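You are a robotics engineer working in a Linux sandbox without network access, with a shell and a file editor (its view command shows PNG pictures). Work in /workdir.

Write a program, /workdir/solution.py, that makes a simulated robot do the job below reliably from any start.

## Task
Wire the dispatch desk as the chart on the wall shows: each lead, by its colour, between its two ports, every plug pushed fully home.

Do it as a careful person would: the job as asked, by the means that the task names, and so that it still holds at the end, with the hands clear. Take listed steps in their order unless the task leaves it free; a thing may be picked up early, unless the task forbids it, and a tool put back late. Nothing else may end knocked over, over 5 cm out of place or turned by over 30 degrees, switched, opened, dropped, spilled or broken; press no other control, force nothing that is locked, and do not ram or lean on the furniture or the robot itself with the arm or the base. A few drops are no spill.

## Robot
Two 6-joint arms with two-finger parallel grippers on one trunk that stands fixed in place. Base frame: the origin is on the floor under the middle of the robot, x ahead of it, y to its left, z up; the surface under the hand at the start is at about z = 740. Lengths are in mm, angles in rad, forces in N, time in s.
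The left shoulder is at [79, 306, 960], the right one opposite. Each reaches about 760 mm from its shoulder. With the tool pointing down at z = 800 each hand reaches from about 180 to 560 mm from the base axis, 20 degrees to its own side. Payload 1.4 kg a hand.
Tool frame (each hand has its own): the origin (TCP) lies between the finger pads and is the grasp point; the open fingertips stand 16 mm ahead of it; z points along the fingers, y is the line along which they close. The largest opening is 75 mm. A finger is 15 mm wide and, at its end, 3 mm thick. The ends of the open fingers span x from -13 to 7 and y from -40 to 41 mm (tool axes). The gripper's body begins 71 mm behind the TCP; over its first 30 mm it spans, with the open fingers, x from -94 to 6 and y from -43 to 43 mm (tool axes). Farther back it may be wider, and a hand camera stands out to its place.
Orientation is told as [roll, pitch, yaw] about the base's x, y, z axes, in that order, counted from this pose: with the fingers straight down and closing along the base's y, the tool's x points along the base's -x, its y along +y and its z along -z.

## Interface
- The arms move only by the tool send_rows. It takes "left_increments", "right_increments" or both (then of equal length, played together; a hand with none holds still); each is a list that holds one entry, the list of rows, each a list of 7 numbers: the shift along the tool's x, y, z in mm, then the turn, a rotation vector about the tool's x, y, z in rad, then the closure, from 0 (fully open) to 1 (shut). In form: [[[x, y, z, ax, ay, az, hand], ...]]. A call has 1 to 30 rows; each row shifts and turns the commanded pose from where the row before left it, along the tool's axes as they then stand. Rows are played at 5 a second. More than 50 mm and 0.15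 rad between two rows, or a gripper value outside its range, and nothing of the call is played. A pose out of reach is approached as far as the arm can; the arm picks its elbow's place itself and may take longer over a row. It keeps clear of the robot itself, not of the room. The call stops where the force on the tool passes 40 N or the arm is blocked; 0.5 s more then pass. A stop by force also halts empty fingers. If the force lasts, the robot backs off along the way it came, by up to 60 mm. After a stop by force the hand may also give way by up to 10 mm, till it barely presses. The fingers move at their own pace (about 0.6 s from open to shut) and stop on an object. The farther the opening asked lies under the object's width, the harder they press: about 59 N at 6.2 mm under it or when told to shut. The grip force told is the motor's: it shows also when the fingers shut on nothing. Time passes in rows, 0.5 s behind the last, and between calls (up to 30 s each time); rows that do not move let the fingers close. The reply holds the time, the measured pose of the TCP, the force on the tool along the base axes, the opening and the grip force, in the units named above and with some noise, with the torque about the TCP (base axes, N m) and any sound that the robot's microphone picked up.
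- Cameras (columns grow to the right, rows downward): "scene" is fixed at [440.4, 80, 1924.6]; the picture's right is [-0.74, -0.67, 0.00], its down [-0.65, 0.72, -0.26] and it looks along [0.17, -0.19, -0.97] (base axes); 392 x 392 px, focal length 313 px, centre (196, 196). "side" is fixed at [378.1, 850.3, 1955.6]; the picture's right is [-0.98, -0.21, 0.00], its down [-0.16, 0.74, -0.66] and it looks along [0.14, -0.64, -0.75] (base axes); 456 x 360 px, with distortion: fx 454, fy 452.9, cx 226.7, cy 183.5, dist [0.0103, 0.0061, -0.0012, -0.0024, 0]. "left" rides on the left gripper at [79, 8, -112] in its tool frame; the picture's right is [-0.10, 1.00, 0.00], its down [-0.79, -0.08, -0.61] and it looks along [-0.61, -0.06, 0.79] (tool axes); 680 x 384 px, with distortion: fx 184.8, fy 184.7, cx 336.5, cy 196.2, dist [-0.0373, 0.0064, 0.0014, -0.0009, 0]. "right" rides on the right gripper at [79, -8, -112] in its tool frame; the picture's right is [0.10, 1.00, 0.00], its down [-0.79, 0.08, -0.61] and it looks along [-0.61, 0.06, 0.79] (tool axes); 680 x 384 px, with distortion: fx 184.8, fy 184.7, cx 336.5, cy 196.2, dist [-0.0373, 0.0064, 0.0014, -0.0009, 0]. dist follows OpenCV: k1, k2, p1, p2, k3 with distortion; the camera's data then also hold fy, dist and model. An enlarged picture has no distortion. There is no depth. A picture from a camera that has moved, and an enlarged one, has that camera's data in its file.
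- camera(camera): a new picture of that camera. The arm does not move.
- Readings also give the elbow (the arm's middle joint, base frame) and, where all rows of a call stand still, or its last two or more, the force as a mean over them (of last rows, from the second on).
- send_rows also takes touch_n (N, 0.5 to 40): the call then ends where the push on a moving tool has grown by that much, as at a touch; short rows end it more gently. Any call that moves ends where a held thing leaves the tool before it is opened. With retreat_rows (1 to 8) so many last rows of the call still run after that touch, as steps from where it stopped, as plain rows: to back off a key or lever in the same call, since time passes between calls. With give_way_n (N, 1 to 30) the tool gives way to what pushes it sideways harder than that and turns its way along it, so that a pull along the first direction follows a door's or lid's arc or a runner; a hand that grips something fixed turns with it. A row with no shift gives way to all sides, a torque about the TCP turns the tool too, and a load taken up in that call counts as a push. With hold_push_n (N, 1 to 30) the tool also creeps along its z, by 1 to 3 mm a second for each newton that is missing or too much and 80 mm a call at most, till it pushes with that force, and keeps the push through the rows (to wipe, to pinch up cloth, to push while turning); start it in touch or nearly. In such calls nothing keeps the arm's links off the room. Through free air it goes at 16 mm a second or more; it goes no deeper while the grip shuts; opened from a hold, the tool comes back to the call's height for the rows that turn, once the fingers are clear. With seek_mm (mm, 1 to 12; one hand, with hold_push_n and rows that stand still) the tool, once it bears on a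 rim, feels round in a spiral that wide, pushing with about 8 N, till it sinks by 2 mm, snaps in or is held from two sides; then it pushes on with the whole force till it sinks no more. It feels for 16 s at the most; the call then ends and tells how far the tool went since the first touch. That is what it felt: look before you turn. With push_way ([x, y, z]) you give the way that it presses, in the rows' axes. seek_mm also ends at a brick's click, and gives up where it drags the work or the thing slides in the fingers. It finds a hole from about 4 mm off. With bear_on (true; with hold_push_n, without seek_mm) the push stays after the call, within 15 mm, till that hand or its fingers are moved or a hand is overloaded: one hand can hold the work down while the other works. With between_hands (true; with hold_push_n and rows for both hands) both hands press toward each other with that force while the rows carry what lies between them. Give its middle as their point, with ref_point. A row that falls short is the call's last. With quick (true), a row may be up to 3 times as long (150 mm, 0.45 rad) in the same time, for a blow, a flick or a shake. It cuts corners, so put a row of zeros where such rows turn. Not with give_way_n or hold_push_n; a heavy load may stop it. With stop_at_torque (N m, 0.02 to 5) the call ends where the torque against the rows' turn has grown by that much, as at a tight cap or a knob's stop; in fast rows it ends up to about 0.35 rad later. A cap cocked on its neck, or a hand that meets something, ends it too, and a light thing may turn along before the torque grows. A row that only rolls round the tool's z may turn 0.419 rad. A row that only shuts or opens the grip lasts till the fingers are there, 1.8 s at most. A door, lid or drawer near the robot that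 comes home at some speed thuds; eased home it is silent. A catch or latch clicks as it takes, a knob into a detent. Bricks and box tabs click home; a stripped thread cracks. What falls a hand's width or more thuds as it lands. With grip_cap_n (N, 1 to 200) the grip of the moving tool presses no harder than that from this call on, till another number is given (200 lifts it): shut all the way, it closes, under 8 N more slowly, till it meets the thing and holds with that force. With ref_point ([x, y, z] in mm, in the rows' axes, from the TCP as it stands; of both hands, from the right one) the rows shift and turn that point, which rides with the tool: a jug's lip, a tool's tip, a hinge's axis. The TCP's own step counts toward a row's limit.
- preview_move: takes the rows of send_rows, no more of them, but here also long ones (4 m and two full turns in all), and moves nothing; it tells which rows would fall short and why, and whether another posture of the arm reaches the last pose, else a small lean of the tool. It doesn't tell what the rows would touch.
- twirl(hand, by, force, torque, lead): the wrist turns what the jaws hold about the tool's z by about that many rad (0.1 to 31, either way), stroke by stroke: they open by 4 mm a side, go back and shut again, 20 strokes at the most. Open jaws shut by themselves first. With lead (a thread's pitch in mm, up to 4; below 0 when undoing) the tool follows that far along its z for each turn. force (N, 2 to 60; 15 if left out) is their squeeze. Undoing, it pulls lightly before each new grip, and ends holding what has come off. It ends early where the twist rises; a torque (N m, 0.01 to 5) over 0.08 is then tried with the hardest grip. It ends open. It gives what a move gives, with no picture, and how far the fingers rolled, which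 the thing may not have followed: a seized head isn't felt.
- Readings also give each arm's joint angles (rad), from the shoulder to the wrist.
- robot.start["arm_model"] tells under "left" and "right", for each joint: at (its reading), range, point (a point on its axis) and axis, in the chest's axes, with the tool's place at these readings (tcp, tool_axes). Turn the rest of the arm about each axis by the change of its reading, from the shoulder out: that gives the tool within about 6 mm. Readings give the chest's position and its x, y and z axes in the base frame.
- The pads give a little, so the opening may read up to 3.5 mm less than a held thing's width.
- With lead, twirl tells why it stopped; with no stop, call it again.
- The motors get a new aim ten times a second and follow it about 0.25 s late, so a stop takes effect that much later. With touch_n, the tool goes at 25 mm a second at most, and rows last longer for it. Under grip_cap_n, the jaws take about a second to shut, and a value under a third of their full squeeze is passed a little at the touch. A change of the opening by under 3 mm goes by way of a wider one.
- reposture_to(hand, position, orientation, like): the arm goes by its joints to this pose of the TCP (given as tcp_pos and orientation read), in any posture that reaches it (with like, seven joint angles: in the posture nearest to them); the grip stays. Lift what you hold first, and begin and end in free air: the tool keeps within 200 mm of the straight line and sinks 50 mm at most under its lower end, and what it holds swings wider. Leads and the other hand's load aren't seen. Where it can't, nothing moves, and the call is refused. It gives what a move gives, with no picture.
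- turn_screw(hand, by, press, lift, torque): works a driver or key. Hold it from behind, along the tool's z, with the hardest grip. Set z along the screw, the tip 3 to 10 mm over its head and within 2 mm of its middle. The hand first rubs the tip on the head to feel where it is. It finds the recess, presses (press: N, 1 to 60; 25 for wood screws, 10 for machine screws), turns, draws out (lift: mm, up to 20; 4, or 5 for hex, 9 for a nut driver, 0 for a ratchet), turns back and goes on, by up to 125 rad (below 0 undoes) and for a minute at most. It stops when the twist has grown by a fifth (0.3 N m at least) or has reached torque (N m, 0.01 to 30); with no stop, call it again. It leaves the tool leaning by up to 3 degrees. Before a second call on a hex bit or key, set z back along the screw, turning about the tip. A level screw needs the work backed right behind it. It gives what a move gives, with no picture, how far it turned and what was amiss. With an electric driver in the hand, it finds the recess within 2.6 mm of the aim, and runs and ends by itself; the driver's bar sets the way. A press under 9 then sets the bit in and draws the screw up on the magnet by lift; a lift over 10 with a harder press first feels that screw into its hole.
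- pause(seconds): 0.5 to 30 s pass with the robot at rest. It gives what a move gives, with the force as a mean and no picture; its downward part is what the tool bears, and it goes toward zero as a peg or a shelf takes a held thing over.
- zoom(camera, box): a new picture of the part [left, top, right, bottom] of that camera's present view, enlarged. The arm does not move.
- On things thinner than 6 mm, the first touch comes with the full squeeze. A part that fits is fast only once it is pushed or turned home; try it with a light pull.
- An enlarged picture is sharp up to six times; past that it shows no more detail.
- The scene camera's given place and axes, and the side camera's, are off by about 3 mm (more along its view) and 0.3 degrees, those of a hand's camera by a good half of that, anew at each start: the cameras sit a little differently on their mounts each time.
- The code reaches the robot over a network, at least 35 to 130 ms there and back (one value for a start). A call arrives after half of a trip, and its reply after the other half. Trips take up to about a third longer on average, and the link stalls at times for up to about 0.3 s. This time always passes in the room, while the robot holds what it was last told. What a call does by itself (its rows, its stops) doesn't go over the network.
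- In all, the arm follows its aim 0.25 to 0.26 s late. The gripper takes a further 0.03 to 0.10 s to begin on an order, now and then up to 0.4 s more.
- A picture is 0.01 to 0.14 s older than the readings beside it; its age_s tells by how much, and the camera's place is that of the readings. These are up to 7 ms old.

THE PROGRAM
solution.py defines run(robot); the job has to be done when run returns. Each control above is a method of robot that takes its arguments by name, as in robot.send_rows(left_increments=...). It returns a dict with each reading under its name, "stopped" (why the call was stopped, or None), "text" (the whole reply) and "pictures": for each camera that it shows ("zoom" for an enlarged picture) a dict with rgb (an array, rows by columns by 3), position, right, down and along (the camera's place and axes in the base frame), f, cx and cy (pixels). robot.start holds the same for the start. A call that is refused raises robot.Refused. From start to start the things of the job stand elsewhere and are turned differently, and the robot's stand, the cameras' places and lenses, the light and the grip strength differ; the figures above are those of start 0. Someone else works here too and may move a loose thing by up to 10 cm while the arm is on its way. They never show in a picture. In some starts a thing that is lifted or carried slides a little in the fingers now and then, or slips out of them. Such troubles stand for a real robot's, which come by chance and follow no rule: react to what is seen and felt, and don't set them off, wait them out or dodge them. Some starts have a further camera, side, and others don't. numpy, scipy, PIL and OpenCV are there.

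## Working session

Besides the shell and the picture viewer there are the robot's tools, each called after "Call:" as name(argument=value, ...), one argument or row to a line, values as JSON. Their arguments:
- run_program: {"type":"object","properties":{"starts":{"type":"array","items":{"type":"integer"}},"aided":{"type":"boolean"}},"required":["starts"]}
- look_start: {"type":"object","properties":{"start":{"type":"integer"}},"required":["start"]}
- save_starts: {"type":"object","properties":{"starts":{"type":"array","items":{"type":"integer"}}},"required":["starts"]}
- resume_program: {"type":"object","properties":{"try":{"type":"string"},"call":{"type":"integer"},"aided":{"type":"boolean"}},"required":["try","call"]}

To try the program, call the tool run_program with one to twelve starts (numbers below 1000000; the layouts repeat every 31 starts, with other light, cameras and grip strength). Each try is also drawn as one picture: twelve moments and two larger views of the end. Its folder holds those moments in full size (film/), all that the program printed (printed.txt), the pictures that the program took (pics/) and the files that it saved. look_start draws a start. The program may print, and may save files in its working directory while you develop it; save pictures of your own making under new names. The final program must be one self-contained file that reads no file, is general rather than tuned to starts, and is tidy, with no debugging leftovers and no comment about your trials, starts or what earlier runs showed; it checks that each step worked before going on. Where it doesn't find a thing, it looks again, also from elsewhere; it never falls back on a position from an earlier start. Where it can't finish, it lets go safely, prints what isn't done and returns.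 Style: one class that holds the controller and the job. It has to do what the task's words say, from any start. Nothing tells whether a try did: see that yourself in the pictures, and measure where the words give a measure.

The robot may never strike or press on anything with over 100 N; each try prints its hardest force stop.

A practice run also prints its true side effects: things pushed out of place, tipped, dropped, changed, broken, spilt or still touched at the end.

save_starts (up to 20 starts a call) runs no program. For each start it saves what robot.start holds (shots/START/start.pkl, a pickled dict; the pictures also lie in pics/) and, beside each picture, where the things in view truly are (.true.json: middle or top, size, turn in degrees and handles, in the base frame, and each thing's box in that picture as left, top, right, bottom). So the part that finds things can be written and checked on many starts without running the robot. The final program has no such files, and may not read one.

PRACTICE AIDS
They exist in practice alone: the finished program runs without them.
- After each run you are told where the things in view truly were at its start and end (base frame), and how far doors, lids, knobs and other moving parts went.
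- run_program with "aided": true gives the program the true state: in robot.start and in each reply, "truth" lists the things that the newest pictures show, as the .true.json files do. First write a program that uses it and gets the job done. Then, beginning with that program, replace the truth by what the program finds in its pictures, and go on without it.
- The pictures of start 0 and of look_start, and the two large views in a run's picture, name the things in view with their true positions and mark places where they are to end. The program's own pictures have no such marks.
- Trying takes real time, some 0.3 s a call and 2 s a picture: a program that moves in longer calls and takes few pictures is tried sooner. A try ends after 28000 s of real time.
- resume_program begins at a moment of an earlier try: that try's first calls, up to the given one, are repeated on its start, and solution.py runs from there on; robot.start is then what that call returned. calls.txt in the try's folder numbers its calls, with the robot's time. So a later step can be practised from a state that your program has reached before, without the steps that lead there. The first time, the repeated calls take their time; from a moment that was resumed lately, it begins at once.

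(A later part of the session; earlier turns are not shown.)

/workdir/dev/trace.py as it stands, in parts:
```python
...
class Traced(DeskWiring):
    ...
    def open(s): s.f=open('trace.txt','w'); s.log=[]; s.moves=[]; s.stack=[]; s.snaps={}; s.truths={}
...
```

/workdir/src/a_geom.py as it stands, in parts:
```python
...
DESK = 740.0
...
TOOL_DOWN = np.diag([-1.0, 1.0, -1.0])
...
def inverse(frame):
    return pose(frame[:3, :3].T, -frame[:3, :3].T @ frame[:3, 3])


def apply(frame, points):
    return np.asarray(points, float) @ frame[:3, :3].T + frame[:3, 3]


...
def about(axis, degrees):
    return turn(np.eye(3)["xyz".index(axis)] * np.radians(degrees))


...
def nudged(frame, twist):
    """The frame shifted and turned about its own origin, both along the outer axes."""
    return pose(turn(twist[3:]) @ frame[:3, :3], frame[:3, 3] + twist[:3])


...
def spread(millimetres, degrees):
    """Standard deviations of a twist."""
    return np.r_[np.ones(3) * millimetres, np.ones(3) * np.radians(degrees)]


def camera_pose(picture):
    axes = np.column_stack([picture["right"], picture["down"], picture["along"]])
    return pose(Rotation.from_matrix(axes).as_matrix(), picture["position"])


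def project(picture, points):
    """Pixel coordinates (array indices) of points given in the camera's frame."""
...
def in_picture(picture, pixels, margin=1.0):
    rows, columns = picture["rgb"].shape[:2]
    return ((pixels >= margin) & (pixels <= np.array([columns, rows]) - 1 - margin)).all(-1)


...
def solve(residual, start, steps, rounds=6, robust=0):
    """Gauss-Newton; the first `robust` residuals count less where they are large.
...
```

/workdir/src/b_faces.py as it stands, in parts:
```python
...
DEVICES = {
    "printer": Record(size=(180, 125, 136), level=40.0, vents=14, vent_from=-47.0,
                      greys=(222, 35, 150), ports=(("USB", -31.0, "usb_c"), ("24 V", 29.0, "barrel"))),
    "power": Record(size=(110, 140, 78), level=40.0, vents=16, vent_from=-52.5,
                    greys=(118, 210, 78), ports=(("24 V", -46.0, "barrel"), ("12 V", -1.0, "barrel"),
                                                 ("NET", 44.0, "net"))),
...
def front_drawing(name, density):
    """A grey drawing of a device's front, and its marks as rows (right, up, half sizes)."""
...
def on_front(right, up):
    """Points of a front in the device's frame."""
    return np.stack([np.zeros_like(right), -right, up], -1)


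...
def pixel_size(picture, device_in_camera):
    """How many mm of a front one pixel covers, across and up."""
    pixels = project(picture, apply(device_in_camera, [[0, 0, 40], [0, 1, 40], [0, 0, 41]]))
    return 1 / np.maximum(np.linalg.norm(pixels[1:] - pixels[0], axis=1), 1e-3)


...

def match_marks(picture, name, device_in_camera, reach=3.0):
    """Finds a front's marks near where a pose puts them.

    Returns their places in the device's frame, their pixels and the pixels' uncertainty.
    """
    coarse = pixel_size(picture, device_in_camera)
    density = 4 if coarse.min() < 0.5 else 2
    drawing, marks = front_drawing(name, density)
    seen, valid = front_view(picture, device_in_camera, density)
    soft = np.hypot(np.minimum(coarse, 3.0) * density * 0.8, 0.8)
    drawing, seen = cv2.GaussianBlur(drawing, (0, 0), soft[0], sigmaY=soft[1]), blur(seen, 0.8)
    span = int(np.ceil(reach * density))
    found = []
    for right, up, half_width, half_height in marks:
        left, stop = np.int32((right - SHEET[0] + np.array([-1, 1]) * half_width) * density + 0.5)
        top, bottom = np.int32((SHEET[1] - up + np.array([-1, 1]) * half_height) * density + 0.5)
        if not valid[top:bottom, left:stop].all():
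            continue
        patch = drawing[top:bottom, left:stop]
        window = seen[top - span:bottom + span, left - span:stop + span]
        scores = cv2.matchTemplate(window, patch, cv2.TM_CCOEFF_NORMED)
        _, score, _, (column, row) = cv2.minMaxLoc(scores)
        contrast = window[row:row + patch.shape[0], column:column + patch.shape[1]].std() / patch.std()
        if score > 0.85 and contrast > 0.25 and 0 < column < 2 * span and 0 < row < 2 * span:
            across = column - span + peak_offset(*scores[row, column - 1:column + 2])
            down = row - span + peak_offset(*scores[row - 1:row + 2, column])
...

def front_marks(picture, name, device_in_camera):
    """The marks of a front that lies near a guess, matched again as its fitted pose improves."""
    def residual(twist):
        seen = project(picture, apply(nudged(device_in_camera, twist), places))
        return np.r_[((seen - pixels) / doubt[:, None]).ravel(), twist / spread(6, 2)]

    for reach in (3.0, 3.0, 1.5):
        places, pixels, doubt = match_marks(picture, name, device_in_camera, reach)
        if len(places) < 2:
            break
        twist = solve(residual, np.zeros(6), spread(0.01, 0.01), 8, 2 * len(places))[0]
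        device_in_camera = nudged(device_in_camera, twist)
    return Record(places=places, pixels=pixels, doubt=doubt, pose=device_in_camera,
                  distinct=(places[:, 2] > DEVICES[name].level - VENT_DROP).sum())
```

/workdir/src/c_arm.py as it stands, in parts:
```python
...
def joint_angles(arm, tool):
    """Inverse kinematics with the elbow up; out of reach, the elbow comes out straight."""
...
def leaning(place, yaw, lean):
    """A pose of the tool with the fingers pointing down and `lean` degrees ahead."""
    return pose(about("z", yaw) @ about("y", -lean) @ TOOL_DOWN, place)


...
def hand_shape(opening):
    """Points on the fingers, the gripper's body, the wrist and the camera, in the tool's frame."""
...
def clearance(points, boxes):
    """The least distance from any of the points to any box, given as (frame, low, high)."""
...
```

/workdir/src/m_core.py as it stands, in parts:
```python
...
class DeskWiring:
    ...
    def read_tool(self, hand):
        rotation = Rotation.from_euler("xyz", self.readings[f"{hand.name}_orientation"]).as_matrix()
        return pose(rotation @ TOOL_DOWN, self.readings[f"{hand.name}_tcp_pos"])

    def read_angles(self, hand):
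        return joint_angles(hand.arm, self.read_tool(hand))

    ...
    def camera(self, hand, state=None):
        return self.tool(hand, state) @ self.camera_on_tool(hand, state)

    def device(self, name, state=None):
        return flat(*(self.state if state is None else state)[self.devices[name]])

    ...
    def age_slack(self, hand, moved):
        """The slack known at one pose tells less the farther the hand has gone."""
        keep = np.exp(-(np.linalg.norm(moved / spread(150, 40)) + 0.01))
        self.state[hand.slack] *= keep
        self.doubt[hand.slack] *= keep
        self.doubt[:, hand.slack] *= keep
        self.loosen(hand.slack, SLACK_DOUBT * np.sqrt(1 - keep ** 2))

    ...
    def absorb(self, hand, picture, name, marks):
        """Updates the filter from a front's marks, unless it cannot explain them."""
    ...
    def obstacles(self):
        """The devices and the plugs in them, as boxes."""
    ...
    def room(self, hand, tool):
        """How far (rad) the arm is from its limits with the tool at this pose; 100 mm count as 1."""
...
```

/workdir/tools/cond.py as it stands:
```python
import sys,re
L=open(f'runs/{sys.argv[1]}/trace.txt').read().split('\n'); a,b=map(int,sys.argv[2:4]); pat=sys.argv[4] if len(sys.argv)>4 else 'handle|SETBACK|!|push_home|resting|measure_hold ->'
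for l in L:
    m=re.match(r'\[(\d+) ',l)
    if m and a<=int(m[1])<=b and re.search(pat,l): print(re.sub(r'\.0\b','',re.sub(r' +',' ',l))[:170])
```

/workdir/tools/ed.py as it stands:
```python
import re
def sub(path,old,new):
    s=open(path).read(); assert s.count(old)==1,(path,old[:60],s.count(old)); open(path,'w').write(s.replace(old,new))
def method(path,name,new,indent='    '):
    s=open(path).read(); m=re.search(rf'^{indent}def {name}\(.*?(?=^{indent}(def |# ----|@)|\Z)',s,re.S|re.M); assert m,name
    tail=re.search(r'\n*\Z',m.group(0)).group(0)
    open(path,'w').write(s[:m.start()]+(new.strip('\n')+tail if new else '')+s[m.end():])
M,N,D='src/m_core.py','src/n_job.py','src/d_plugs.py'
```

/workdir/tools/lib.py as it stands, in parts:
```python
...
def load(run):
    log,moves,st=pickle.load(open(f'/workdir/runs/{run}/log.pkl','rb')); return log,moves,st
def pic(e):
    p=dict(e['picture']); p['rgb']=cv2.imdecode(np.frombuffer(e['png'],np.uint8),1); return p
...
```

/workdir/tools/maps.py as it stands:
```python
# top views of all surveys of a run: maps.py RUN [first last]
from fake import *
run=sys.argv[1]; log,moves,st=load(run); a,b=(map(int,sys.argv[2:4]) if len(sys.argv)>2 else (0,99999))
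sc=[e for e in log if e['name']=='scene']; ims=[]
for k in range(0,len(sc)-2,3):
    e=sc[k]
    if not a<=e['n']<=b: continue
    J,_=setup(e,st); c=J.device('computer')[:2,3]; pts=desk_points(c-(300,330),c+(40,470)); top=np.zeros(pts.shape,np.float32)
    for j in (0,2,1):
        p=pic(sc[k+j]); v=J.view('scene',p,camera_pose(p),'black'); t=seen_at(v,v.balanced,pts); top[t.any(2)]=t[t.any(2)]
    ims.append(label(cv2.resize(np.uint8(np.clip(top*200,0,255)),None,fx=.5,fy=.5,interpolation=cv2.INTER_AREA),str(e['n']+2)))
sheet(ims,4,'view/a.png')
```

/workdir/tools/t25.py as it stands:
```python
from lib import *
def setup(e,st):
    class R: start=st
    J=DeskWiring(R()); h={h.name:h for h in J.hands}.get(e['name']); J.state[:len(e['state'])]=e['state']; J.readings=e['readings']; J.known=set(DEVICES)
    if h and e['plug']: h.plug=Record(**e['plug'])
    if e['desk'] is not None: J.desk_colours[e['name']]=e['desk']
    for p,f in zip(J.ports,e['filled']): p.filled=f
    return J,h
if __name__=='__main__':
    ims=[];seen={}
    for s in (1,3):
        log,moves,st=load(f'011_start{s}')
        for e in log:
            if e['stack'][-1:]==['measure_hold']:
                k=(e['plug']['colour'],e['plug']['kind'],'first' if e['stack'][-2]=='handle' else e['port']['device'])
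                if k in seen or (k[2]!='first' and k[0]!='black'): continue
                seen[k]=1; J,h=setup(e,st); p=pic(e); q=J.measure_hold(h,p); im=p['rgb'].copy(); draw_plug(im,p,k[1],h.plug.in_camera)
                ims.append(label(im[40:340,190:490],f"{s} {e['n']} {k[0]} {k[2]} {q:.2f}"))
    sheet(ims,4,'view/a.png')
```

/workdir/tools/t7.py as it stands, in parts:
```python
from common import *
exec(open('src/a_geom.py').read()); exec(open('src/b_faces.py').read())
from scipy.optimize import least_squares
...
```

View /workdir/view/a.png

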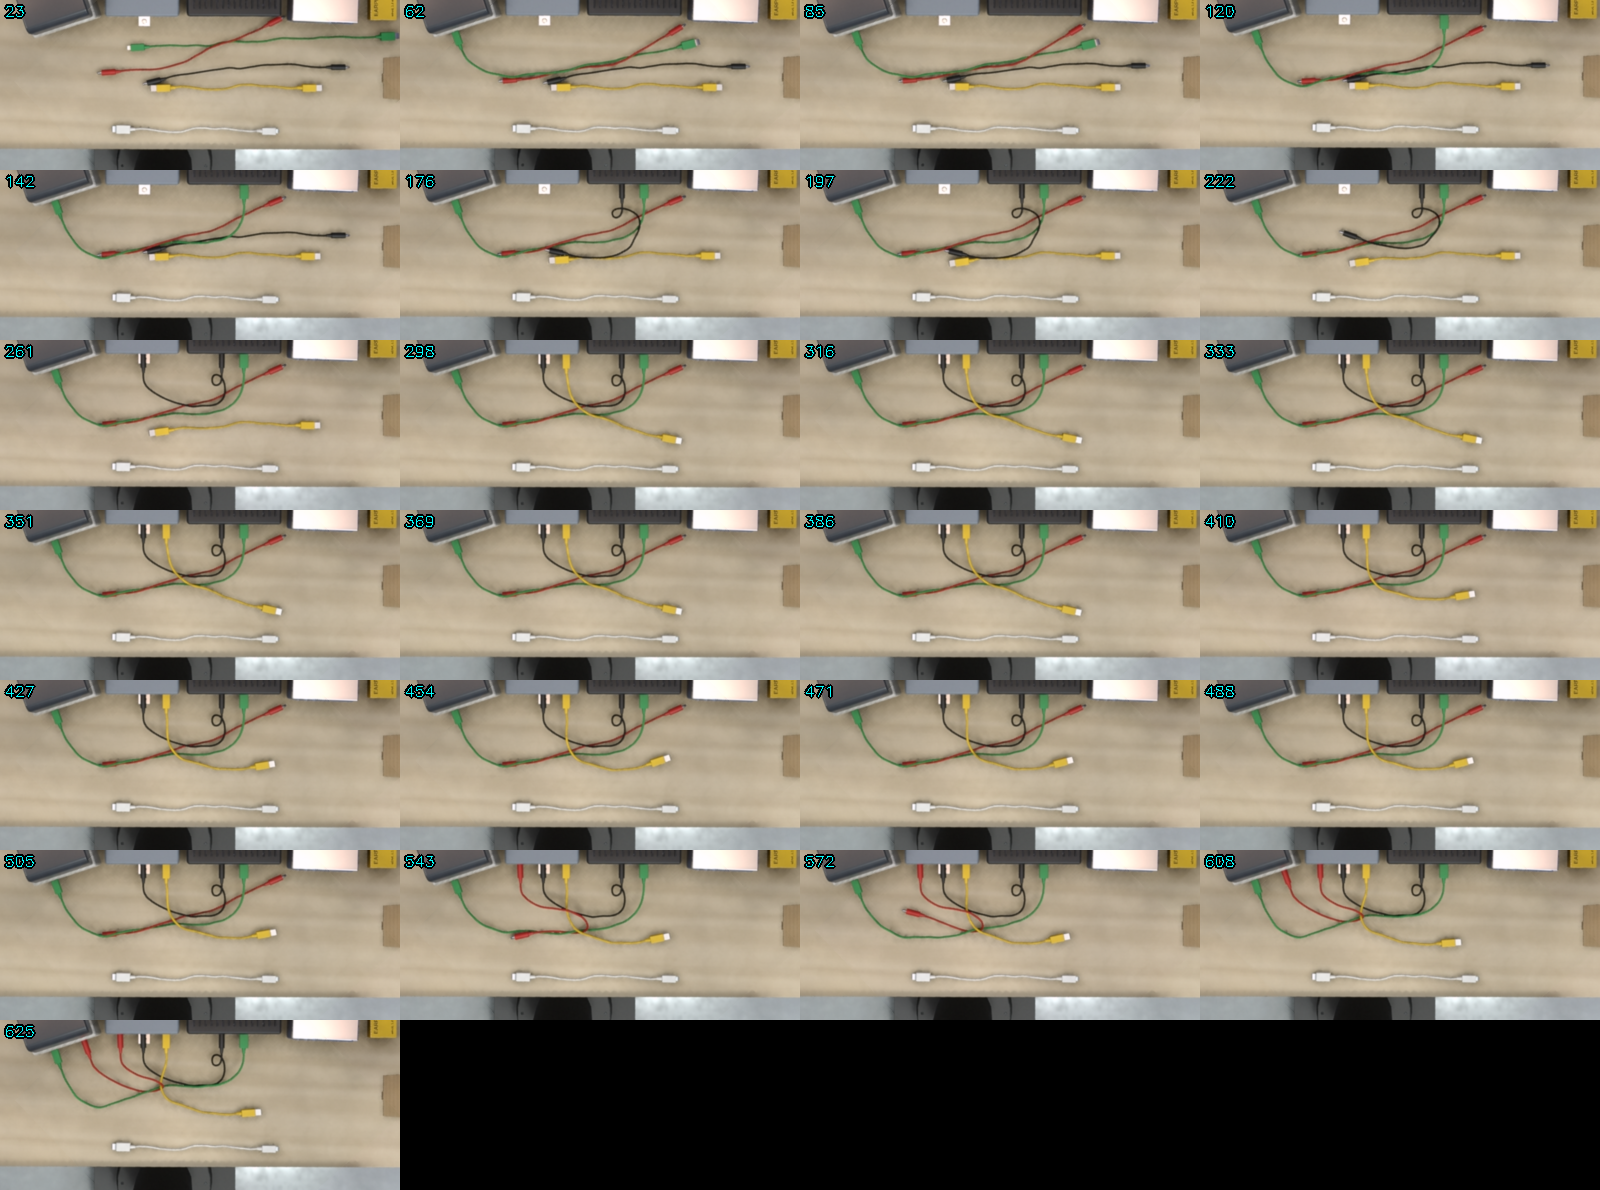

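```bash
cd /workdir && python tools/maps.py 014_start7 360 700; python tools/cond.py 014_start7 480 560 'search_from|look_at_lying|grip|descend'; python tools/cond.py 014_start7 0 250 'handle|SETBACK|!|find_dev|register' | cut -c1-170
```

```text
[483 801] search_from_above -> white (usb_c 344 -139 0 m0.92),(usb_c 344 -139 0 m0.92),(usb_a 344 -139 -1 m0.87),(usb_a 344 -139 -1 m0.87),(usb_c 344 -139 1 m0.91),(usb_c
[485 811] look_at_lying -> usb_c 0.96 [ 360.8 -151.9 743.3] [-2. 8. -1.] TRUE [333, -160, 747] yaw -3 tilt 83 
[492 820] descend -> 0.4 
[493 822] grip -> 0 13 z 0.6 [0.9, -0.8, 1.8] 
[501 835] descend -> -1.1 
[502 837] grip -> 24.7 24.7 z 0.6 [-0.1, 0.3, 0.1] 
[507 845] search_from_above -> white (usb_c 343 -113 1 m0.94),(usb_a 343 -113 1 m0.88),(usb_c 343 -114 1 m0.91),(usb_c 343 -114 0 m0.91),(usb_a 343 -113 1 m0.82),(usb_a 3
[509 854] look_at_lying -> usb_c 0.97 [ 359.9 -124.7 743.4] [ 0. 9. -1.] TRUE [332, -133, 747] yaw -1 tilt 82 
[516 864] descend -> 0.3 
[517 865] grip -> 0 12.7 z 0.4 [1.6, -1.4, 0.6] 
[526 880] descend -> -1 
[527 882] grip -> 24.7 24.7 z 0.5 [-0.7, 0.9, 0.6] 
[532 890] search_from_above -> white (usb_c 325 -122 -5 m0.92),(usb_a 324 -122 -6 m0.87),(usb_c 325 -122 -4 m0.89),(usb_c 325 -122 -5 m0.89),(usb_a 324 -122 -6 m0.84),(us
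[534 897] look_at_lying -> usb_c 0.96 [ 323.8 -149.6 743.9] [-15. 8. -1.] TRUE [314, -142, 748] yaw -9 tilt 79 
[542 908] descend -> -1.2 
[543 910] grip -> 0 13 z -1.5 [-0.3, -0.1, 2] 
[552 926] descend -> -3.7 
[553 928] grip -> 25 25 z -3.3 [-1.1, -0.3, 3] 
[558 934] search_from_above -> white (usb_c 270 -156 -7 m0.94),(usb_c 270 -156 -7 m0.94),(usb_a 270 -156 -9 m0.86),(usb_a 270 -156 -9 m0.87),(usb_c 270 -156 -7 m0.92),(us
[560 940] look_at_lying -> usb_c 0.8 [ 265.3 -185.6 746.5] [-15. -11. -4.] TRUE [258, -176, 747] yaw -13 tilt 82 cpu 2.1
[19 54] find_devices -> [486. 298.5 3.5] [494.9 148.4 3.6] [505.9 -26.4 3.6] [ 464.4 -232.8 -6.6] cpu 16.7
[23 60] register [486. 298.5 3.5] [494.9 148.4 3.6] [505.9 -26.4 3.6] [ 464.4 -232.8 -6.6]
[23 60] register -> [484.4 292.4 2.5] [490.8 142.5 2.7] [499. -32.4 2.6] [ 473.9 -228. -6.5] 
[23 60] handle black power ('right', 40, 0, 19, 0) 10 0 [371. 170.] 90
[26 71] SETBACK the black plug does not lie as it was seen
[32 81] handle black power ('right', 46, 0, 19, 0) 10 54 [371. 170.] 90
[34 90] SETBACK the black plug does not lie as it was seen
[40 100] handle yellow power ('right', 40, 0, 19, 0) 10 0 [335. 108.] 92
[42 109] SETBACK the yellow plug does not lie as it was seen
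[48 118] handle black computer ('left', 40, 0, 19, 0) 10 0 [ 367. -200.] -91
[75 158] ! ['heard: snap']
[88 182] SETBACK something lies under the fingers
[105 212] SETBACK the left arm did not get where it was sent
[108 221] ! ['left hand out of reach, approached as far as the arm can: row 23 (row 23: joint 4 at its end (1 is at the shoulder); short by 12 mm and 0.017 rad)']
[108 221] SETBACK the left arm did not get where it was sent
[110 224] ! ['left hand out of reach, approached as far as the arm can: row 1 (row 1: joint 4 at its end (1 is at the shoulder); short by 8 mm and 0 rad)']
[125 245] ! ['heard: pop']
[134 263] SETBACK the computer is not where it was
[140 275] find_devices -> [484.4 289.5 1.9] [489.4 139.7 2.1] [496.5 -35.1 1.9] [ 473.8 -228.1 -6.5] cpu 5.9
[144 285] register [484.4 289.5 1.9] [489.4 139.7 2.1] [496.5 -35.1 1.9] [ 473.8 -228.1 -6.5]
[144 285] register -> [484.3 286.5 1.4] [487.9 136.7 1.6] [493.4 -38.1 1.3] [ 478.6 -225.6 -6.4] 
[144 285] handle black power ('left', 40, 0, 19, 0) 10 0 [372. 194.] 51
[175 326] ! ['heard: snap']
[182 335] handle yellow power ('left', 40, 0, 19, 0) 10 0 [ 338. -185.] -91
[218 388] ! ['heard: snap']
[225 398] handle yellow computer ('right', 46, 0, 19, 0) 10 6 [305. 284.] 93
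[228 408] SETBACK the yellow plug does not lie as it was seen
[235 419] handle yellow computer ('right', 40, 0, 23, 0) 10 53 [305. 284.] 92
[238 429] SETBACK the yellow plug does not lie as it was seen
[245 440] handle yellow computer ('right', 0, 0, 23, 0) 10 124 [ 552. -345.] -94
```

View /workdir/view/a.png

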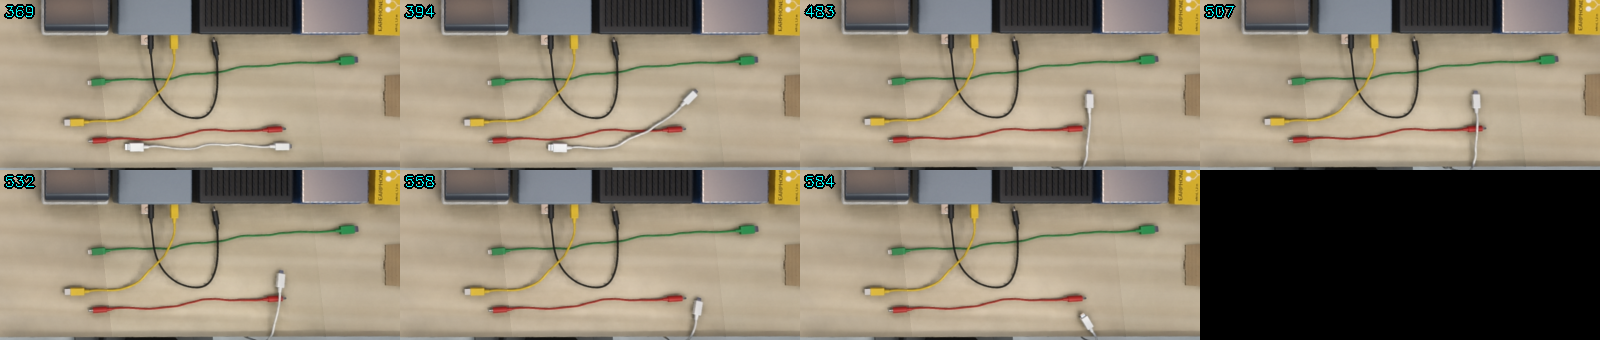

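```bash
cd /workdir && python tools/maps.py 014_start7 0 230; python tools/cond.py 014_start7 76 145 'search_|tug|grip|descend|next_gr|inspect|look_at|SETB'; cat tools/mv.py; python tools/mv.py 014_start7 103 110
```

```text
[77 161] grip -> 22.4 22.6 z 32.9 [-0.8, 1.1, 0.1] 
[82 168] search_from_above -> black (barrel 523 -156 7 m0.60),(barrel 493 -155 171 m0.62),(barrel 494 53 -179 m0.66),(barrel 374 188 81 m0.93),(barrel 374 188 81 m0.92) c
[82 168] next_grasp -> 1 
[82 168] tug black 1
[88 182] descend -> 13.8 
[88 182] SETBACK something lies under the fingers
[89 184] grip -> 29.7 29.6 z 13.7 [-0.4, 0.4, 1.5] 
[94 192] search_from_above -> black (barrel 515 -156 -180 m0.59),(barrel 493 -155 171 m0.63),(barrel 494 54 -179 m0.65),(barrel 375 188 80 m0.93),(barrel 548 -156 180 m0.
[94 192] next_grasp -> 1 
[94 192] tug black 1
[103 209] descend -> 0.4 
[104 211] grip -> 0 0.8 z 0.4 [-1.3, -0.3, 2.2] 
[105 212] SETBACK the left arm did not get where it was sent
[106 214] grip -> 20 19.5 z 60.4 [0.3, 0, -1] 
[108 221] SETBACK the left arm did not get where it was sent
[109 223] grip -> 31.5 31.7 z 265.3 [-0.5, 0.4, -0.1] 
[114 225] search_from_above -> black (barrel 515 -156 -180 m0.59),(barrel 494 -155 176 m0.64),(barrel 374 189 78 m0.92),(barrel 496 52 -172 m0.66),(barrel 374 189 78 m0.9
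[114 225] next_grasp -> 1 
[114 225] tug black 1
[123 242] descend -> 0.6 
[124 244] grip -> 0 0.5 z 0.6 [0, 0.3, 1.2] 
[127 250] grip -> 20 19.5 z 14.4 [-0.9, 0.2, -0.3] 
[132 257] inspect black computer
[134 263] look_at_port -> False [497.9 -33.2 2.6] TRUE [441, -9, 746] yaw 16 tilt 90 dev [546, -50] 0 
[134 263] SETBACK the computer is not where it was
[135 264] grip -> 40 40 z 109.4 [-0.8, -1.4, 0.6] 
[144 285] search_from_above -> black (barrel 497 -160 175 m0.60),(barrel 454 11 17 m0.96),(barrel 372 195 50 m0.96),(barrel 498 -159 174 m0.64),(barrel 372 194 51 m0.97) 
[144 285] next_grasp -> 1 
# moves between calls: mv.py RUN a b
from t25 import *
np.set_printoptions(precision=1,suppress=True,linewidth=200)
log,moves,st=load(sys.argv[1]); a,b=map(int,sys.argv[2:4])
for n,hn,stack,qa,q,F,k,op in moves:
    if a<=n<=b:
        e=[e for e in log if e['n']<=n][-1]; J,_=setup(e,st); h=J.hands[hn=='right']
        tr=lambda q: nudged(arm_chain(h.arm,q+joint_errors(h.arm,q,J.state[h.errors]))[0],J.state[h.slack])
        T,A=tr(q),tr(qa); low=lambda T:apply(T,FINGERTIP)[:,2].min()-DESK
        print(n,hn[0],'/'.join(stack[-2:]),k,T[:3,3],f"tip {low(T):.1f} aim {low(A):.1f}",(A-T)[:2,3],np.int32((qa-q)*1000),np.array(F),op)
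103 l tug/descend 2 [432.1 -25.7 758.7] tip 0.6 aim -2.6 [-0.6 -2.1] [-1  8 -1 -7  6 -3] [0.3 0.3 1.1] 17.7
104 l tug/grip 4 [431.8 -24.5 758.4] tip 0.4 aim -2.6 [-0.4 -3.3] [ -2  11 -10  -2   9   0] [-1.3 -0.3  2.2] 0.8
105 l tug/travel 5 [435.1 -14.1 798.4] tip 40.3 aim 70.0 [-6.5 -2.1] [-11 -62  -9  64   3   6] [ 5.3 -1.6 -9.6] 0.5
106 l let_go/grip 4 [429.2 -12.9 818.5] tip 60.4 aim 40.3 [ 5.9 -1.1] [  6  45   1 -51  -1  -3] [ 0.3  0.  -1. ] 19.5
107 l let_go 8 [414.8 -14.  887.6] tip 129.5 aim 105.0 [6.3 0.2] [  8  35  36 -72  -4  -8] [ 1.  -1.3 -0.9] 19.5
108 l survey/travel 24 [ 241.4  461.6 1022. ] tip 265.3 aim 265.3 [0. 0.] [0 0 0 0 0 0] [ 0.3 -0.6  0.2] 19.5
109 l let_go/grip 4 [ 241.4  461.5 1022.1] tip 265.3 aim 265.3 [0.  0.2] [-2  0  0  0 -5 -2] [-0.5  0.4 -0.1] 31.7
110 l let_go 5 [ 241.5  461.5 1022.1] tip 265.3 aim 265.3 [0. 0.] [0 0 0 0 0 0] [-0.8 -0.2 -0.7] 31.7
```

View /workdir/view/a.png

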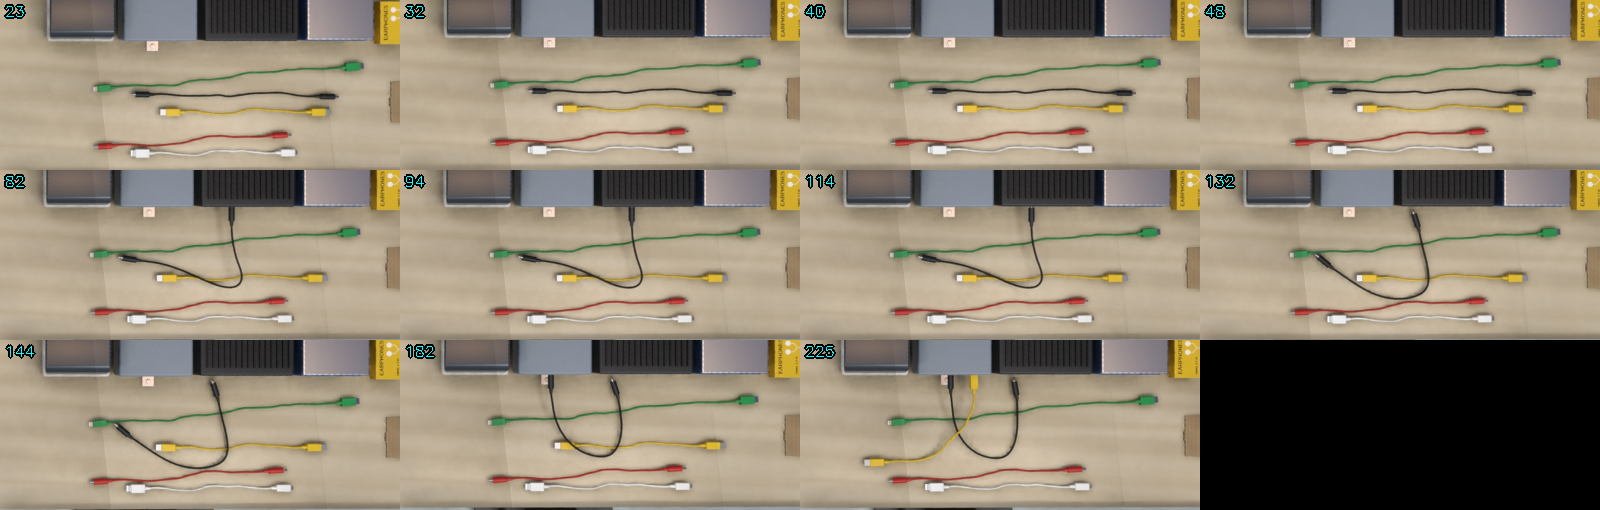

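```bash
cd /workdir
cat > tools/t40.py <<'EOF'
# which looks teach the arm most
from t25 import *
np.set_printoptions(precision=1,suppress=True,linewidth=200)
log,moves,st=load(sys.argv[1]); e=log[-1]
def fresh():
    J,_=setup(e,st)
    for h in J.hands: J.state[h.errors]=0; J.state[h.slack]=0
    for p in J.ports: p.filled=False
    J.readings=dict(J.readings); return J
def put(J,h,tool):
    J.readings[h.name+'_tcp_pos']=tool[:3,3]; J.readings[h.name+'_orientation']=Rotation.from_matrix(tool[:3,:3]@TOOL_DOWN).as_euler('xyz'); J.age_slack(h,np.ones(6)*999)
def look(J,h,tool,point,width):
    put(J,h,tool); cam=J.camera(h); l=apply(inverse(cam),point); f=680*l[2]/width
    p=dict(rgb=np.zeros((385,680,3)),f=f,cx=340-f*l[0]/l[2],cy=192-f*l[1]/l[2]); seen=[]
    for name in DEVICES:
        G=inverse(J.camera(h))@J.device(name); pl=on_front(*front_drawing(name,1)[1][:,:2].T); px=project(p,apply(G,pl)); ok=in_picture(p,px,8)&(apply(G,pl)[:,2]>40)
        c=pixel_size(p,G)
        if c.max()>1.2 or (ok&(pl[:,2]>20)).sum()<3: continue
        J.absorb(h,p,name,Record(places=pl[ok],pixels=px[ok],doubt=np.full(ok.sum(),np.hypot(.15,.07/c.mean())*1.6),distinct=9)); seen.append(name[:3])
    return seen
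def slant(J,h,name,yaw,dist=115,up=80,lean=35):
    front=apply(J.device(name),(0,0,40)); tool=leaning(front+about('z',yaw)@(-dist,0,up),yaw,lean)
    if J.room(h,tool)>0.05 and clearance(apply(tool,hand_shape(75)),J.obstacles())>15: return look(J,h,tool,front,320)
def quality(J,h):
    out=[]
    for x,y,yaw in ((400,-250,-90),(290,-230,-90),(230,-200,-90),(350,-100,-90),(350,0,-40),(350,150,0),(350,200,60),(400,300,60)):
        tool=leaning((x+J.device('computer')[0,3]-490,y*h.side,757),yaw*h.side,40); put(J,h,tool); P=h.errors
        Jc=np.array([(J.tool(h,J.state+1e-4*np.eye(len(J.state))[i])[2,3]-J.tool(h)[2,3])/1e-4 for i in P]); out.append(np.sqrt(Jc@J.doubt[np.ix_(P,P)]@Jc))
    return np.array(out)
for k in(0,1):
    J=fresh(); h=J.hands[k]; J.doubt[h.mount[:2],h.mount[:2]]=0.2
    for n in DEVICES: J.doubt[J.devices[n],J.devices[n]]=[25,25,1]
    t=leaning((350,170*h.side,DESK+165),0,38); print(h.name,look(J,h,t,apply(t,(-45,0,190)),600),quality(J,h))
    base=J.doubt.copy()
    for it in range(4):
        res=[]
        for name,yaw,(dist,up,lean) in product(DEVICES,(-60,-45,-30,0,30,45,60),((115,80,35),(115,10,50),(70,10,30))):
            J.doubt=base.copy(); s=slant(J,h,name,yaw,dist,up,lean)
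            if s: D=J.doubt.copy(); q=quality(J,h); res.append((np.sqrt((q**2).mean()),name,yaw,dist,up,lean,s,q,D))
        res.sort(key=lambda r:r[0])
        for r in res[:3]: print('  ',it,r[1:8])
        base=res[0][8]
EOF
python tools/t40.py 014_start6
```

```text
left ['pri', 'pow', 'com'] [18.5 12.6  9.8  8.2  5.1  3.3  3.7  3.6]
   0 ('computer', 0, 70, 10, 30, ['pow', 'com'], array([2.2, 2.1, 2.1, 2.1, 2.3, 2.2, 2.1, 2.1]))
   0 ('scale', -30, 115, 10, 50, ['com', 'sca'], array([1.8, 1.9, 2.1, 2.2, 2.6, 2.4, 2.1, 2.1]))
   0 ('power', 45, 115, 10, 50, ['pri', 'pow', 'com'], array([2.8, 2.1, 2. , 2. , 2.2, 2.2, 2. , 2.1]))
   1 ('printer', -45, 115, 10, 50, ['pri'], array([2. , 1.8, 1.6, 1.6, 1.3, 1.2, 1.5, 1.5]))
   1 ('power', -45, 115, 10, 50, ['pri', 'pow'], array([2. , 1.8, 1.6, 1.6, 1.4, 1.3, 1.5, 1.5]))
   1 ('printer', -30, 115, 10, 50, ['pri', 'pow'], array([2. , 1.8, 1.7, 1.7, 1.4, 1.3, 1.6, 1.5]))
   2 ('scale', -60, 115, 10, 50, ['com', 'sca'], array([1.6, 1.3, 1.3, 1.3, 1.2, 1.1, 1.2, 1.2]))
   2 ('printer', 60, 115, 80, 35, ['pri', 'pow'], array([1.7, 1.5, 1.3, 1.3, 1.1, 1. , 1.2, 1.2]))
   2 ('scale', -45, 115, 10, 50, ['com', 'sca'], array([1.6, 1.4, 1.3, 1.3, 1.2, 1.1, 1.3, 1.3]))
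   3 ('printer', 60, 115, 80, 35, ['pri', 'pow'], array([1.4, 1.2, 1.1, 1.1, 1. , 1. , 1.1, 1. ]))
   3 ('power', 30, 115, 10, 50, ['pri', 'pow', 'com'], array([1.5, 1.2, 1.1, 1.1, 1. , 1. , 1. , 1. ]))
   3 ('power', 45, 115, 10, 50, ['pri', 'pow', 'com'], array([1.3, 1.2, 1.2, 1.2, 1.1, 1. , 1. , 1. ]))
right ['pow', 'com', 'sca'] [18.6 12.6  9.9  8.2  5.2  3.3  3.6  3.6]
   0 ('printer', 0, 70, 10, 30, ['pri', 'pow'], array([2.1, 2. , 2.1, 2.1, 2.3, 2.2, 2.1, 2.1]))
   0 ('power', -30, 115, 10, 50, ['pri', 'pow', 'com'], array([3.2, 2.1, 1.9, 1.8, 2.2, 2.2, 1.9, 1.9]))
   0 ('printer', 30, 70, 10, 30, ['pri', 'pow'], array([2.4, 2. , 2.1, 2.2, 2.6, 2.4, 2. , 2. ]))
   1 ('printer', 60, 115, 10, 50, ['pri', 'pow'], array([1.9, 1.5, 1.4, 1.4, 1.5, 1.5, 1.6, 1.6]))
   1 ('power', 45, 115, 10, 50, ['pri', 'pow', 'com'], array([1.9, 1.7, 1.6, 1.6, 1.4, 1.3, 1.5, 1.5]))
   1 ('scale', 30, 115, 10, 50, ['com', 'sca'], array([2. , 1.7, 1.6, 1.5, 1.3, 1.2, 1.6, 1.5]))
   2 ('scale', -60, 115, 10, 50, ['com', 'sca'], array([1.6, 1.4, 1.3, 1.2, 1.1, 1.1, 1.1, 1.1]))
   2 ('computer', -45, 115, 10, 50, ['pow', 'com'], array([1.7, 1.4, 1.2, 1.2, 1.1, 1.1, 1.1, 1.1]))
   2 ('computer', -30, 115, 10, 50, ['pow', 'com', 'sca'], array([1.7, 1.4, 1.3, 1.3, 1.1, 1.1, 1.1, 1.1]))
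   3 ('scale', 60, 115, 10, 50, ['sca'], array([1.6, 1.3, 1.1, 1. , 0.9, 0.9, 1. , 0.9]))
   3 ('scale', 60, 115, 80, 35, ['sca'], array([1.6, 1.3, 1.1, 1.1, 1. , 0.9, 1. , 1. ]))
   3 ('power', -30, 115, 10, 50, ['pri', 'pow', 'com'], array([1.5, 1.2, 1.1, 1.1, 1. , 1. , 1. , 1. ]))
```

```bash
cd /workdir && cat > /tmp/e1.py <<'EOF'
exec(open('tools/ed.py').read())
B='src/b_faces.py'
sub(B,'''def match_marks(picture, name, device_in_camera, reach=3.0):
    """Finds a front's marks near where a pose puts them.
''','''def match_marks(picture, name, device_in_camera, reach, with_vents):
    """Finds a front's marks within `reach` mm of where a pose puts them.
''')
sub(B,'''        if not valid[top:bottom, left:stop].all():
''','''        if not valid[top:bottom, left:stop].all() or (up < DEVICES[name].level - 1 and not with_vents):
''')
method(B,'front_marks','''
def front_marks(picture, name, device_in_camera):
    """The marks of a front that lies near a guess, matched again as its fitted pose improves.

    The letters and ports come first, since one vent looks like the next.
    """
    def residual(twist):
        seen = project(picture, apply(nudged(device_in_camera, twist), places))
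        return np.r_[((seen - pixels) / doubt[:, None]).ravel(), twist / spread(6, 2)]

    for reach, with_vents in ((6.0, False), (3.0, False), (2.3, True), (1.5, True)):
        places, pixels, doubt = match_marks(picture, name, device_in_camera, reach, with_vents)
        if len(places):
            twist = solve(residual, np.zeros(6), spread(0.01, 0.01), 8, 2 * len(places) * (len(places) > 2))[0]
            device_in_camera = nudged(device_in_camera, twist)
    return Record(places=places, pixels=pixels, doubt=doubt, pose=device_in_camera,
                  distinct=(places[:, 2] > DEVICES[name].level - 1).sum())
''','')
EOF
python /tmp/e1.py && cat > tools/t41.py <<'EOF'
# old vs new marks on all port looks
from t25 import *
np.set_printoptions(precision=1,suppress=True,linewidth=200)
O={}; exec(''.join(open(f).read() for f in sorted(glob.glob('/workdir/old/src014/*.py'))),O)
for run in sys.argv[1:]:
  log,moves,st=load(run); n=0;t=0
  for k,e in enumerate(log[:-1]):
    if e['stack'][-1]!='look_at_port': continue
    name=e['port']['device']; J,h=setup(e,st); p=pic(e); guess=inverse(J.camera(h))@J.device(name); t-=time.time(); m=front_marks(p,name,guess); t+=time.time(); o=O['front_marks'](p,name,guess); n+=1
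    P=[0,-e['port']['across'],40]; d=(project(p,apply(m.pose,P))-project(p,apply(o.pose,P)))*pixel_size(p,guess)
    res=np.abs((project(p,apply(m.pose,m.places))-m.pixels)/m.doubt[:,None]).max() if len(m.places) else 0
    if np.abs(d).max()>0.5 or m.distinct<o.distinct or res>4: print(run[-1],e['n'],name,e['stack'][-2],f'new {m.distinct}/{len(m.places)} old {o.distinct}/{len(o.places)}',d,(project(p,apply(m.pose,P))-project(p,apply(guess,P)))*pixel_size(p,guess),round(res,1))
  print(run,n,round(t/n,2))
EOF
python tools/t41.py 014_start4 014_start5 014_start6 014_start7 013_start1
```

```text
4 37 power bring new 8/21 old 3/12 [1.6 0.9] [-2.3  1. ] 0.9
4 41 power aim new 5/14 old 0/8 [-7.2 -0.5] [-3.3  0.2] 3.4
4 64 power aim new 4/12 old 0/7 [-7.3 -0.6] [-4.1 -1.2] 2.7
4 88 power aim new 3/11 old 0/7 [-7.3 -0.5] [-4.7 -1.2] 3.9
4 139 power aim new 4/16 old 0/11 [-7.1 -0.7] [-5.1 -0.7] 1.9
4 162 power aim new 4/15 old 0/10 [-7.1 -0.5] [-5.  -0.7] 1.9
4 186 power aim new 4/15 old 0/10 [-7.1 -0.5] [-5.2 -0.9] 1.9
4 304 power bring new 6/18 old 0/0 [-3.3 -0.8] [-3.3 -0.8] 2.0
4 308 power aim new 8/21 old 0/12 [-7.2 -0.5] [-4.6 -0.4] 3.2
4 327 power aim new 9/23 old 0/13 [-7.2 -0.6] [-5.1 -0.2] 3.0
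4 347 power aim new 7/20 old 0/12 [-7.2 -0.6] [-5.2 -0.6] 3.9
4 395 power aim new 9/22 old 0/12 [-7.2 -0.4] [-4.7 -0.9] 3.1
4 417 power aim new 8/21 old 0/12 [-7.2 -0.4] [-5.  -0.6] 3.1
4 437 power aim new 8/22 old 0/13 [-7.1 -0.4] [-5.7 -0.8] 4.2
4 478 power bring new 0/0 old 0/11 [ 2.3 -0.6] [0. 0.] 0
4 556 computer aim new 10/10 old 0/0 [-4.  -0.5] [-4.  -0.5] 4.1
4 594 power aim new 4/10 old 0/5 [-7.4 -0.6] [-6.2 -1.5] 3.5
014_start4 37 0.18
5 37 power bring new 8/22 old 0/7 [ 1.4 -0.8] [-2.4  1.7] 0.9
5 81 computer bring new 12/12 old 0/0 [-3.8  0.9] [-3.8  0.9] 3.3
5 85 computer aim new 6/6 old 0/0 [ 0.3 -4.6] [ 0.3 -4.6] 0.7
5 142 printer bring new 3/14 old 0/0 [-0.6  3.5] [-0.6  3.5] 0.8
5 312 computer aim new 6/6 old 6/6 [ 0. -0.] [-0.2 -1.2] 4.6
5 332 computer aim new 7/7 old 7/7 [0. 0.] [ 1.9 -0.9] 4.9
5 365 printer bring new 6/19 old 0/13 [7.1 0.7] [4. 0.] 1.2
014_start5 34 0.16
6 104 computer aim new 8/8 old 0/0 [-3.4 -0.7] [-3.4 -0.7] 1.5
6 160 computer aim new 8/8 old 8/8 [ 0. -0.] [-2.8 -0.3] 6.3
014_start6 14 0.14
7 457 scale aim new 1/11 old 0/9 [6.7 0.7] [5.6 0.3] 0.7
014_start7 13 0.15
1 80 computer bring new 12/12 old 0/0 [-5.   2.2] [-5.   2.2] 2.1
1 168 computer aim new 8/8 old 8/8 [ 0. -0.] [-1.4  0.2] 6.1
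013_start1 24 0.16
```

```bash
cd /workdir && cat > tools/t42.py <<'EOF'
from t25 import *
np.set_printoptions(precision=1,suppress=True,linewidth=200)
for run in sys.argv[1:]:
  log,moves,st=load(run); D={}
  for e in log:
    if e['name']=='scene': continue
    J,h=setup(e,st); p=e['picture']; T=camera_pose(p)@inverse(h.camera); d=T[:3,3]-J.read_tool(h)[:3,3]
    D.setdefault(e['stack'][-2] if e['stack'][-1]=='look_at_port' else e['stack'][-1],[]).append([np.linalg.norm(d),p.get('age_s',0)])
  for k,v in D.items(): print(run,k,len(v),np.percentile(v,[50,90,100],axis=0).T.round(2).tolist())
print(p.keys())
EOF
python tools/t42.py 014_start4 014_start5; python tools/mv.py 014_start4 133 145; python tools/cond.py 014_start4 133 145 'look_at_port|aim'; python - <<'EOF'
import pickle
T=pickle.load(open('/workdir/runs/014_start4/truths.pkl','rb'))
for n in range(133,146):
    if n in T: print(n,[(t['centre'],t['yaw']) for t in T[n] if t['name']=='yellow plug' and t['centre'][2]>760],[(t['centre'],t['yaw']) for t in T[n] if 'power' in t['name'] and 'yaw' in t][:1])
EOF
```

```text
014_start4 find_devices 6 [[0.63, 0.92, 0.97], [0.12, 0.13, 0.13]]
014_start4 discover 4 [[0.49, 0.67, 0.67], [0.14, 0.14, 0.14]]
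014_start4 look_at_lying 16 [[0.55, 0.96, 1.06], [0.13, 0.14, 0.14]]
014_start4 measure_hold 19 [[0.4, 0.71, 0.99], [0.12, 0.14, 0.14]]
014_start4 bring 19 [[0.57, 0.92, 0.97], [0.12, 0.14, 0.14]]
014_start4 aim 19 [[0.55, 0.92, 0.96], [0.13, 0.14, 0.14]]
014_start5 find_devices 6 [[0.78, 0.94, 1.1], [0.04, 0.05, 0.06]]
014_start5 discover 4 [[0.82, 0.9, 0.9], [0.03, 0.03, 0.04]]
014_start5 look_at_lying 16 [[0.82, 1.29, 1.47], [0.04, 0.05, 0.06]]
014_start5 measure_hold 18 [[0.59, 1.12, 1.48], [0.04, 0.05, 0.05]]
014_start5 bring 18 [[0.68, 0.93, 0.95], [0.05, 0.05, 0.06]]
014_start5 aim 17 [[0.69, 0.91, 1.04], [0.04, 0.05, 0.05]]
dict_keys(['position', 'right', 'down', 'along', 'f', 'cx', 'cy', 'age_s'])
134 r bring/travel 17 [428.3 -56.8 813.5] tip 57.8 aim 59.8 [0.3 0.4] [ 1 -4  4 -8  2 -2] [1.4 0.7 1. ] 13.7
136 r bring/steer 5 [454.5 -26.5 807.3] tip 51.6 aim 51.1 [1.4 2.1] [  0   7 -10   2  -1   3] [-0.3 -1.3 -0.5] 13.7
137 r aim/steer 4 [468.8 -22.5 791.6] tip 35.9 aim 36.4 [1.9 0.9] [-1  3 -9  2 -2 -3] [-2.5 -2.2  1.2] 13.7
138 r aim/steer 2 [475.4 -22.6 793.4] tip 37.8 aim 37.0 [1.8 0.2] [-3  5 -7  0 -4 -4] [-0.8 -0.6  0.4] 13.7
140 r aim/steer 5 [482.4 -21.2 790.6] tip 33.6 aim 32.1 [1.6 1. ] [  0  10 -12   4   1   4] [-0.4 -0.9 -0.2] 13.7
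141 r aim/steer 2 [484.  -20.1 788.4] tip 31.4 aim 30.8 [1.7 0.7] [ 0  6 -9  3  2  7] [-1.  -1.4  0.1] 13.7
142 r aim/steer 2 [484.7 -20.5 788.2] tip 31.2 aim 31.6 [2.1 0.8] [ 0  5 -9  2  2  5] [-0.8 -0.5  0.1] 13.7
143 r aim/steer 2 [485.8 -20.8 788.9] tip 31.9 aim 32.5 [1.8 1.2] [ 0  3 -5 -4  4  1] [-1.  -1.  -1.5] 13.7
144 r aim/steer 2 [486.2 -19.7 789.8] tip 32.9 aim 32.7 [1.5 0.5] [ 0  3 -1 -7  1  0] [-0.6 -1.   0.6] 13.7
145 r aim/steer 2 [486.3 -20.  789.4] tip 32.5 aim 31.8 [1.3 0.1] [ -2   2   2 -11  -3  -2] [-0.6 -0.5 -0.3] 13.7
[135 206] look_at_port -> True [-57.5 -31.5 22.4] [525.6 20.9 0.5] TRUE [432, -53, 806] yaw 0 tilt 100 
[139 210] look_at_port -> True [-9.8 -0.1 3. ] [525.4 20.8 0.5] TRUE [480, -14, 786] yaw 0 tilt 101 Traceback (most recent call last):
  File "<stdin>", line 2, in <module>
FileNotFoundError: [Errno 2] No such file or directory: '/workdir/runs/014_start4/truths.pkl'
```

```bash
cd /workdir && cat > tools/t42.py <<'EOF'
from t25 import *
np.set_printoptions(precision=2,suppress=True,linewidth=200)
for run in sys.argv[1:]:
  log,moves,st=load(run); k=0
  for e in log:
    if e['name']!='right': continue
    J,h=setup(e,st); p=e['picture']; T=camera_pose(p)@inverse(h.camera); m=[m for m in moves if m[0]<e['n']][-1]
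    k+=1
    if k<14: print(e['n'],e['stack'][-1],np.array(p['position']),(camera_pose(p)-J.read_tool(h)@h.camera)[:3,3],(joint_angles(h.arm,T)-J.read_angles(h))*1000,np.round((m[3]-m[4])*1000))
print(p, {k:v for k,v in st['pictures']['right'].items() if k!='rgb'})
EOF
python tools/t42.py 014_start5
```

```text
13 find_devices [ 224.3 -175.   955. ] [-0.67  0.23 -0.  ] [ 2.12 -0.85  0.64  2.02  1.44  1.76] [ 7. 13. -0. -9.  7.  0.]
14 discover [ 224.2 -175.2  954.9] [-0.77  0.03 -0.1 ] [ 1.68 -0.88  1.16  2.09  0.83  1.1 ] [ 7. 13. -0. -9.  7.  0.]
15 discover [ 224.2 -175.2  954.9] [-0.77  0.03 -0.1 ] [ 1.68 -0.88  1.16  2.09  0.83  1.1 ] [ 7. 13. -0. -9.  7.  0.]
17 find_devices [290.2 -96.9 906.1] [-0.53  0.49 -0.11] [ 2.39 -0.47  0.94 -0.44  0.64  0.9 ] [-1.  6. -8.  2.  5.  2.]
19 find_devices [ 302.7 -279.7  907.1] [-0.32  0.48 -0.26] [ 2.47  0.14  1.12  0.03 -0.54 -0.83] [-2. -2.  6. -7. -8. -3.]
25 look_at_lying [334.8 -99.7 839.2] [ 0.16 -0.09  0.05] [-0.15  1.19 -2.17  3.48  0.57 -0.98] [ 7.  6.  6. -7. -5. -1.]
35 measure_hold [338.7 -99.7 835. ] [ 0.33 -0.4   0.03] [-1.33  0.42 -1.17  3.38 -1.46 -2.64] [ -0. -11.  -6.   8.   1.   1.]
37 look_at_port [236.7  -9.7 855.9] [-0.29 -0.21 -0.11] [ 0.27 -0.78  2.15 -2.82 -2.04 -1.94] [ 4. -6.  7. -8.  6.  2.]
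41 look_at_port [287.2  22.1 837.2] [-0.08  0.18 -0.  ] [ 0.19  1.37 -2.16  2.25 -1.31  0.04] [-4.  1. -5.  2. -6. -4.]
104 look_at_lying [409.4  -7.  843. ] [ 0.38 -0.36 -0.07] [-0.97  1.62 -3.04  5.09 -1.82 -2.76] [ 2.  6.  0. -0. -7. -4.]
194 look_at_lying [337.2 -83.1 885.1] [-0.07  0.6   0.25] [ 1.74  0.28 -1.68  1.86  0.01  1.07] [ 3.  4.  5. -3. 11.  8.]
256 look_at_lying [371.  -66.7 841. ] [ 0.52 -0.41 -0.13] [-1.59  1.07 -1.61  2.98 -1.89 -2.71] [ 1. 10. -3. -3. -1. -4.]
266 measure_hold [370.7 -61.3 836. ] [ 0.43 -0.19  0.46] [-0.9   0.68 -3.73  6.46 -1.08 -2.34] [ -2.  -6. -12.  10.  -2.  -2.]
{'position': array([ 253.1, -250.6,  867.2]), 'right': array([-0.13,  0.99, -0.07]), 'down': array([0.24, 0.1 , 0.97]), 'along': array([ 0.96,  0.11, -0.25]), 'f': 655.9, 'cx': 436.7, 'cy': 306.5, 'age_s': 0.047} {'position': array([ 209.6, -177. , 1101.4]), 'right': array([-0.1,  1. ,  0. ]), 'down': array([0.79, 0.08, 0.61]), 'along': array([ 0.61,  0.06, -0.79]), 'f': 184.8, 'cx': 336.5, 'cy': 196.2, 'fy': 184.7, 'dist': array([-0.04,  0.01,  0.  , -0.  ,  0.  ]), 'model': 'radial', 'age_s': 0.026}
```

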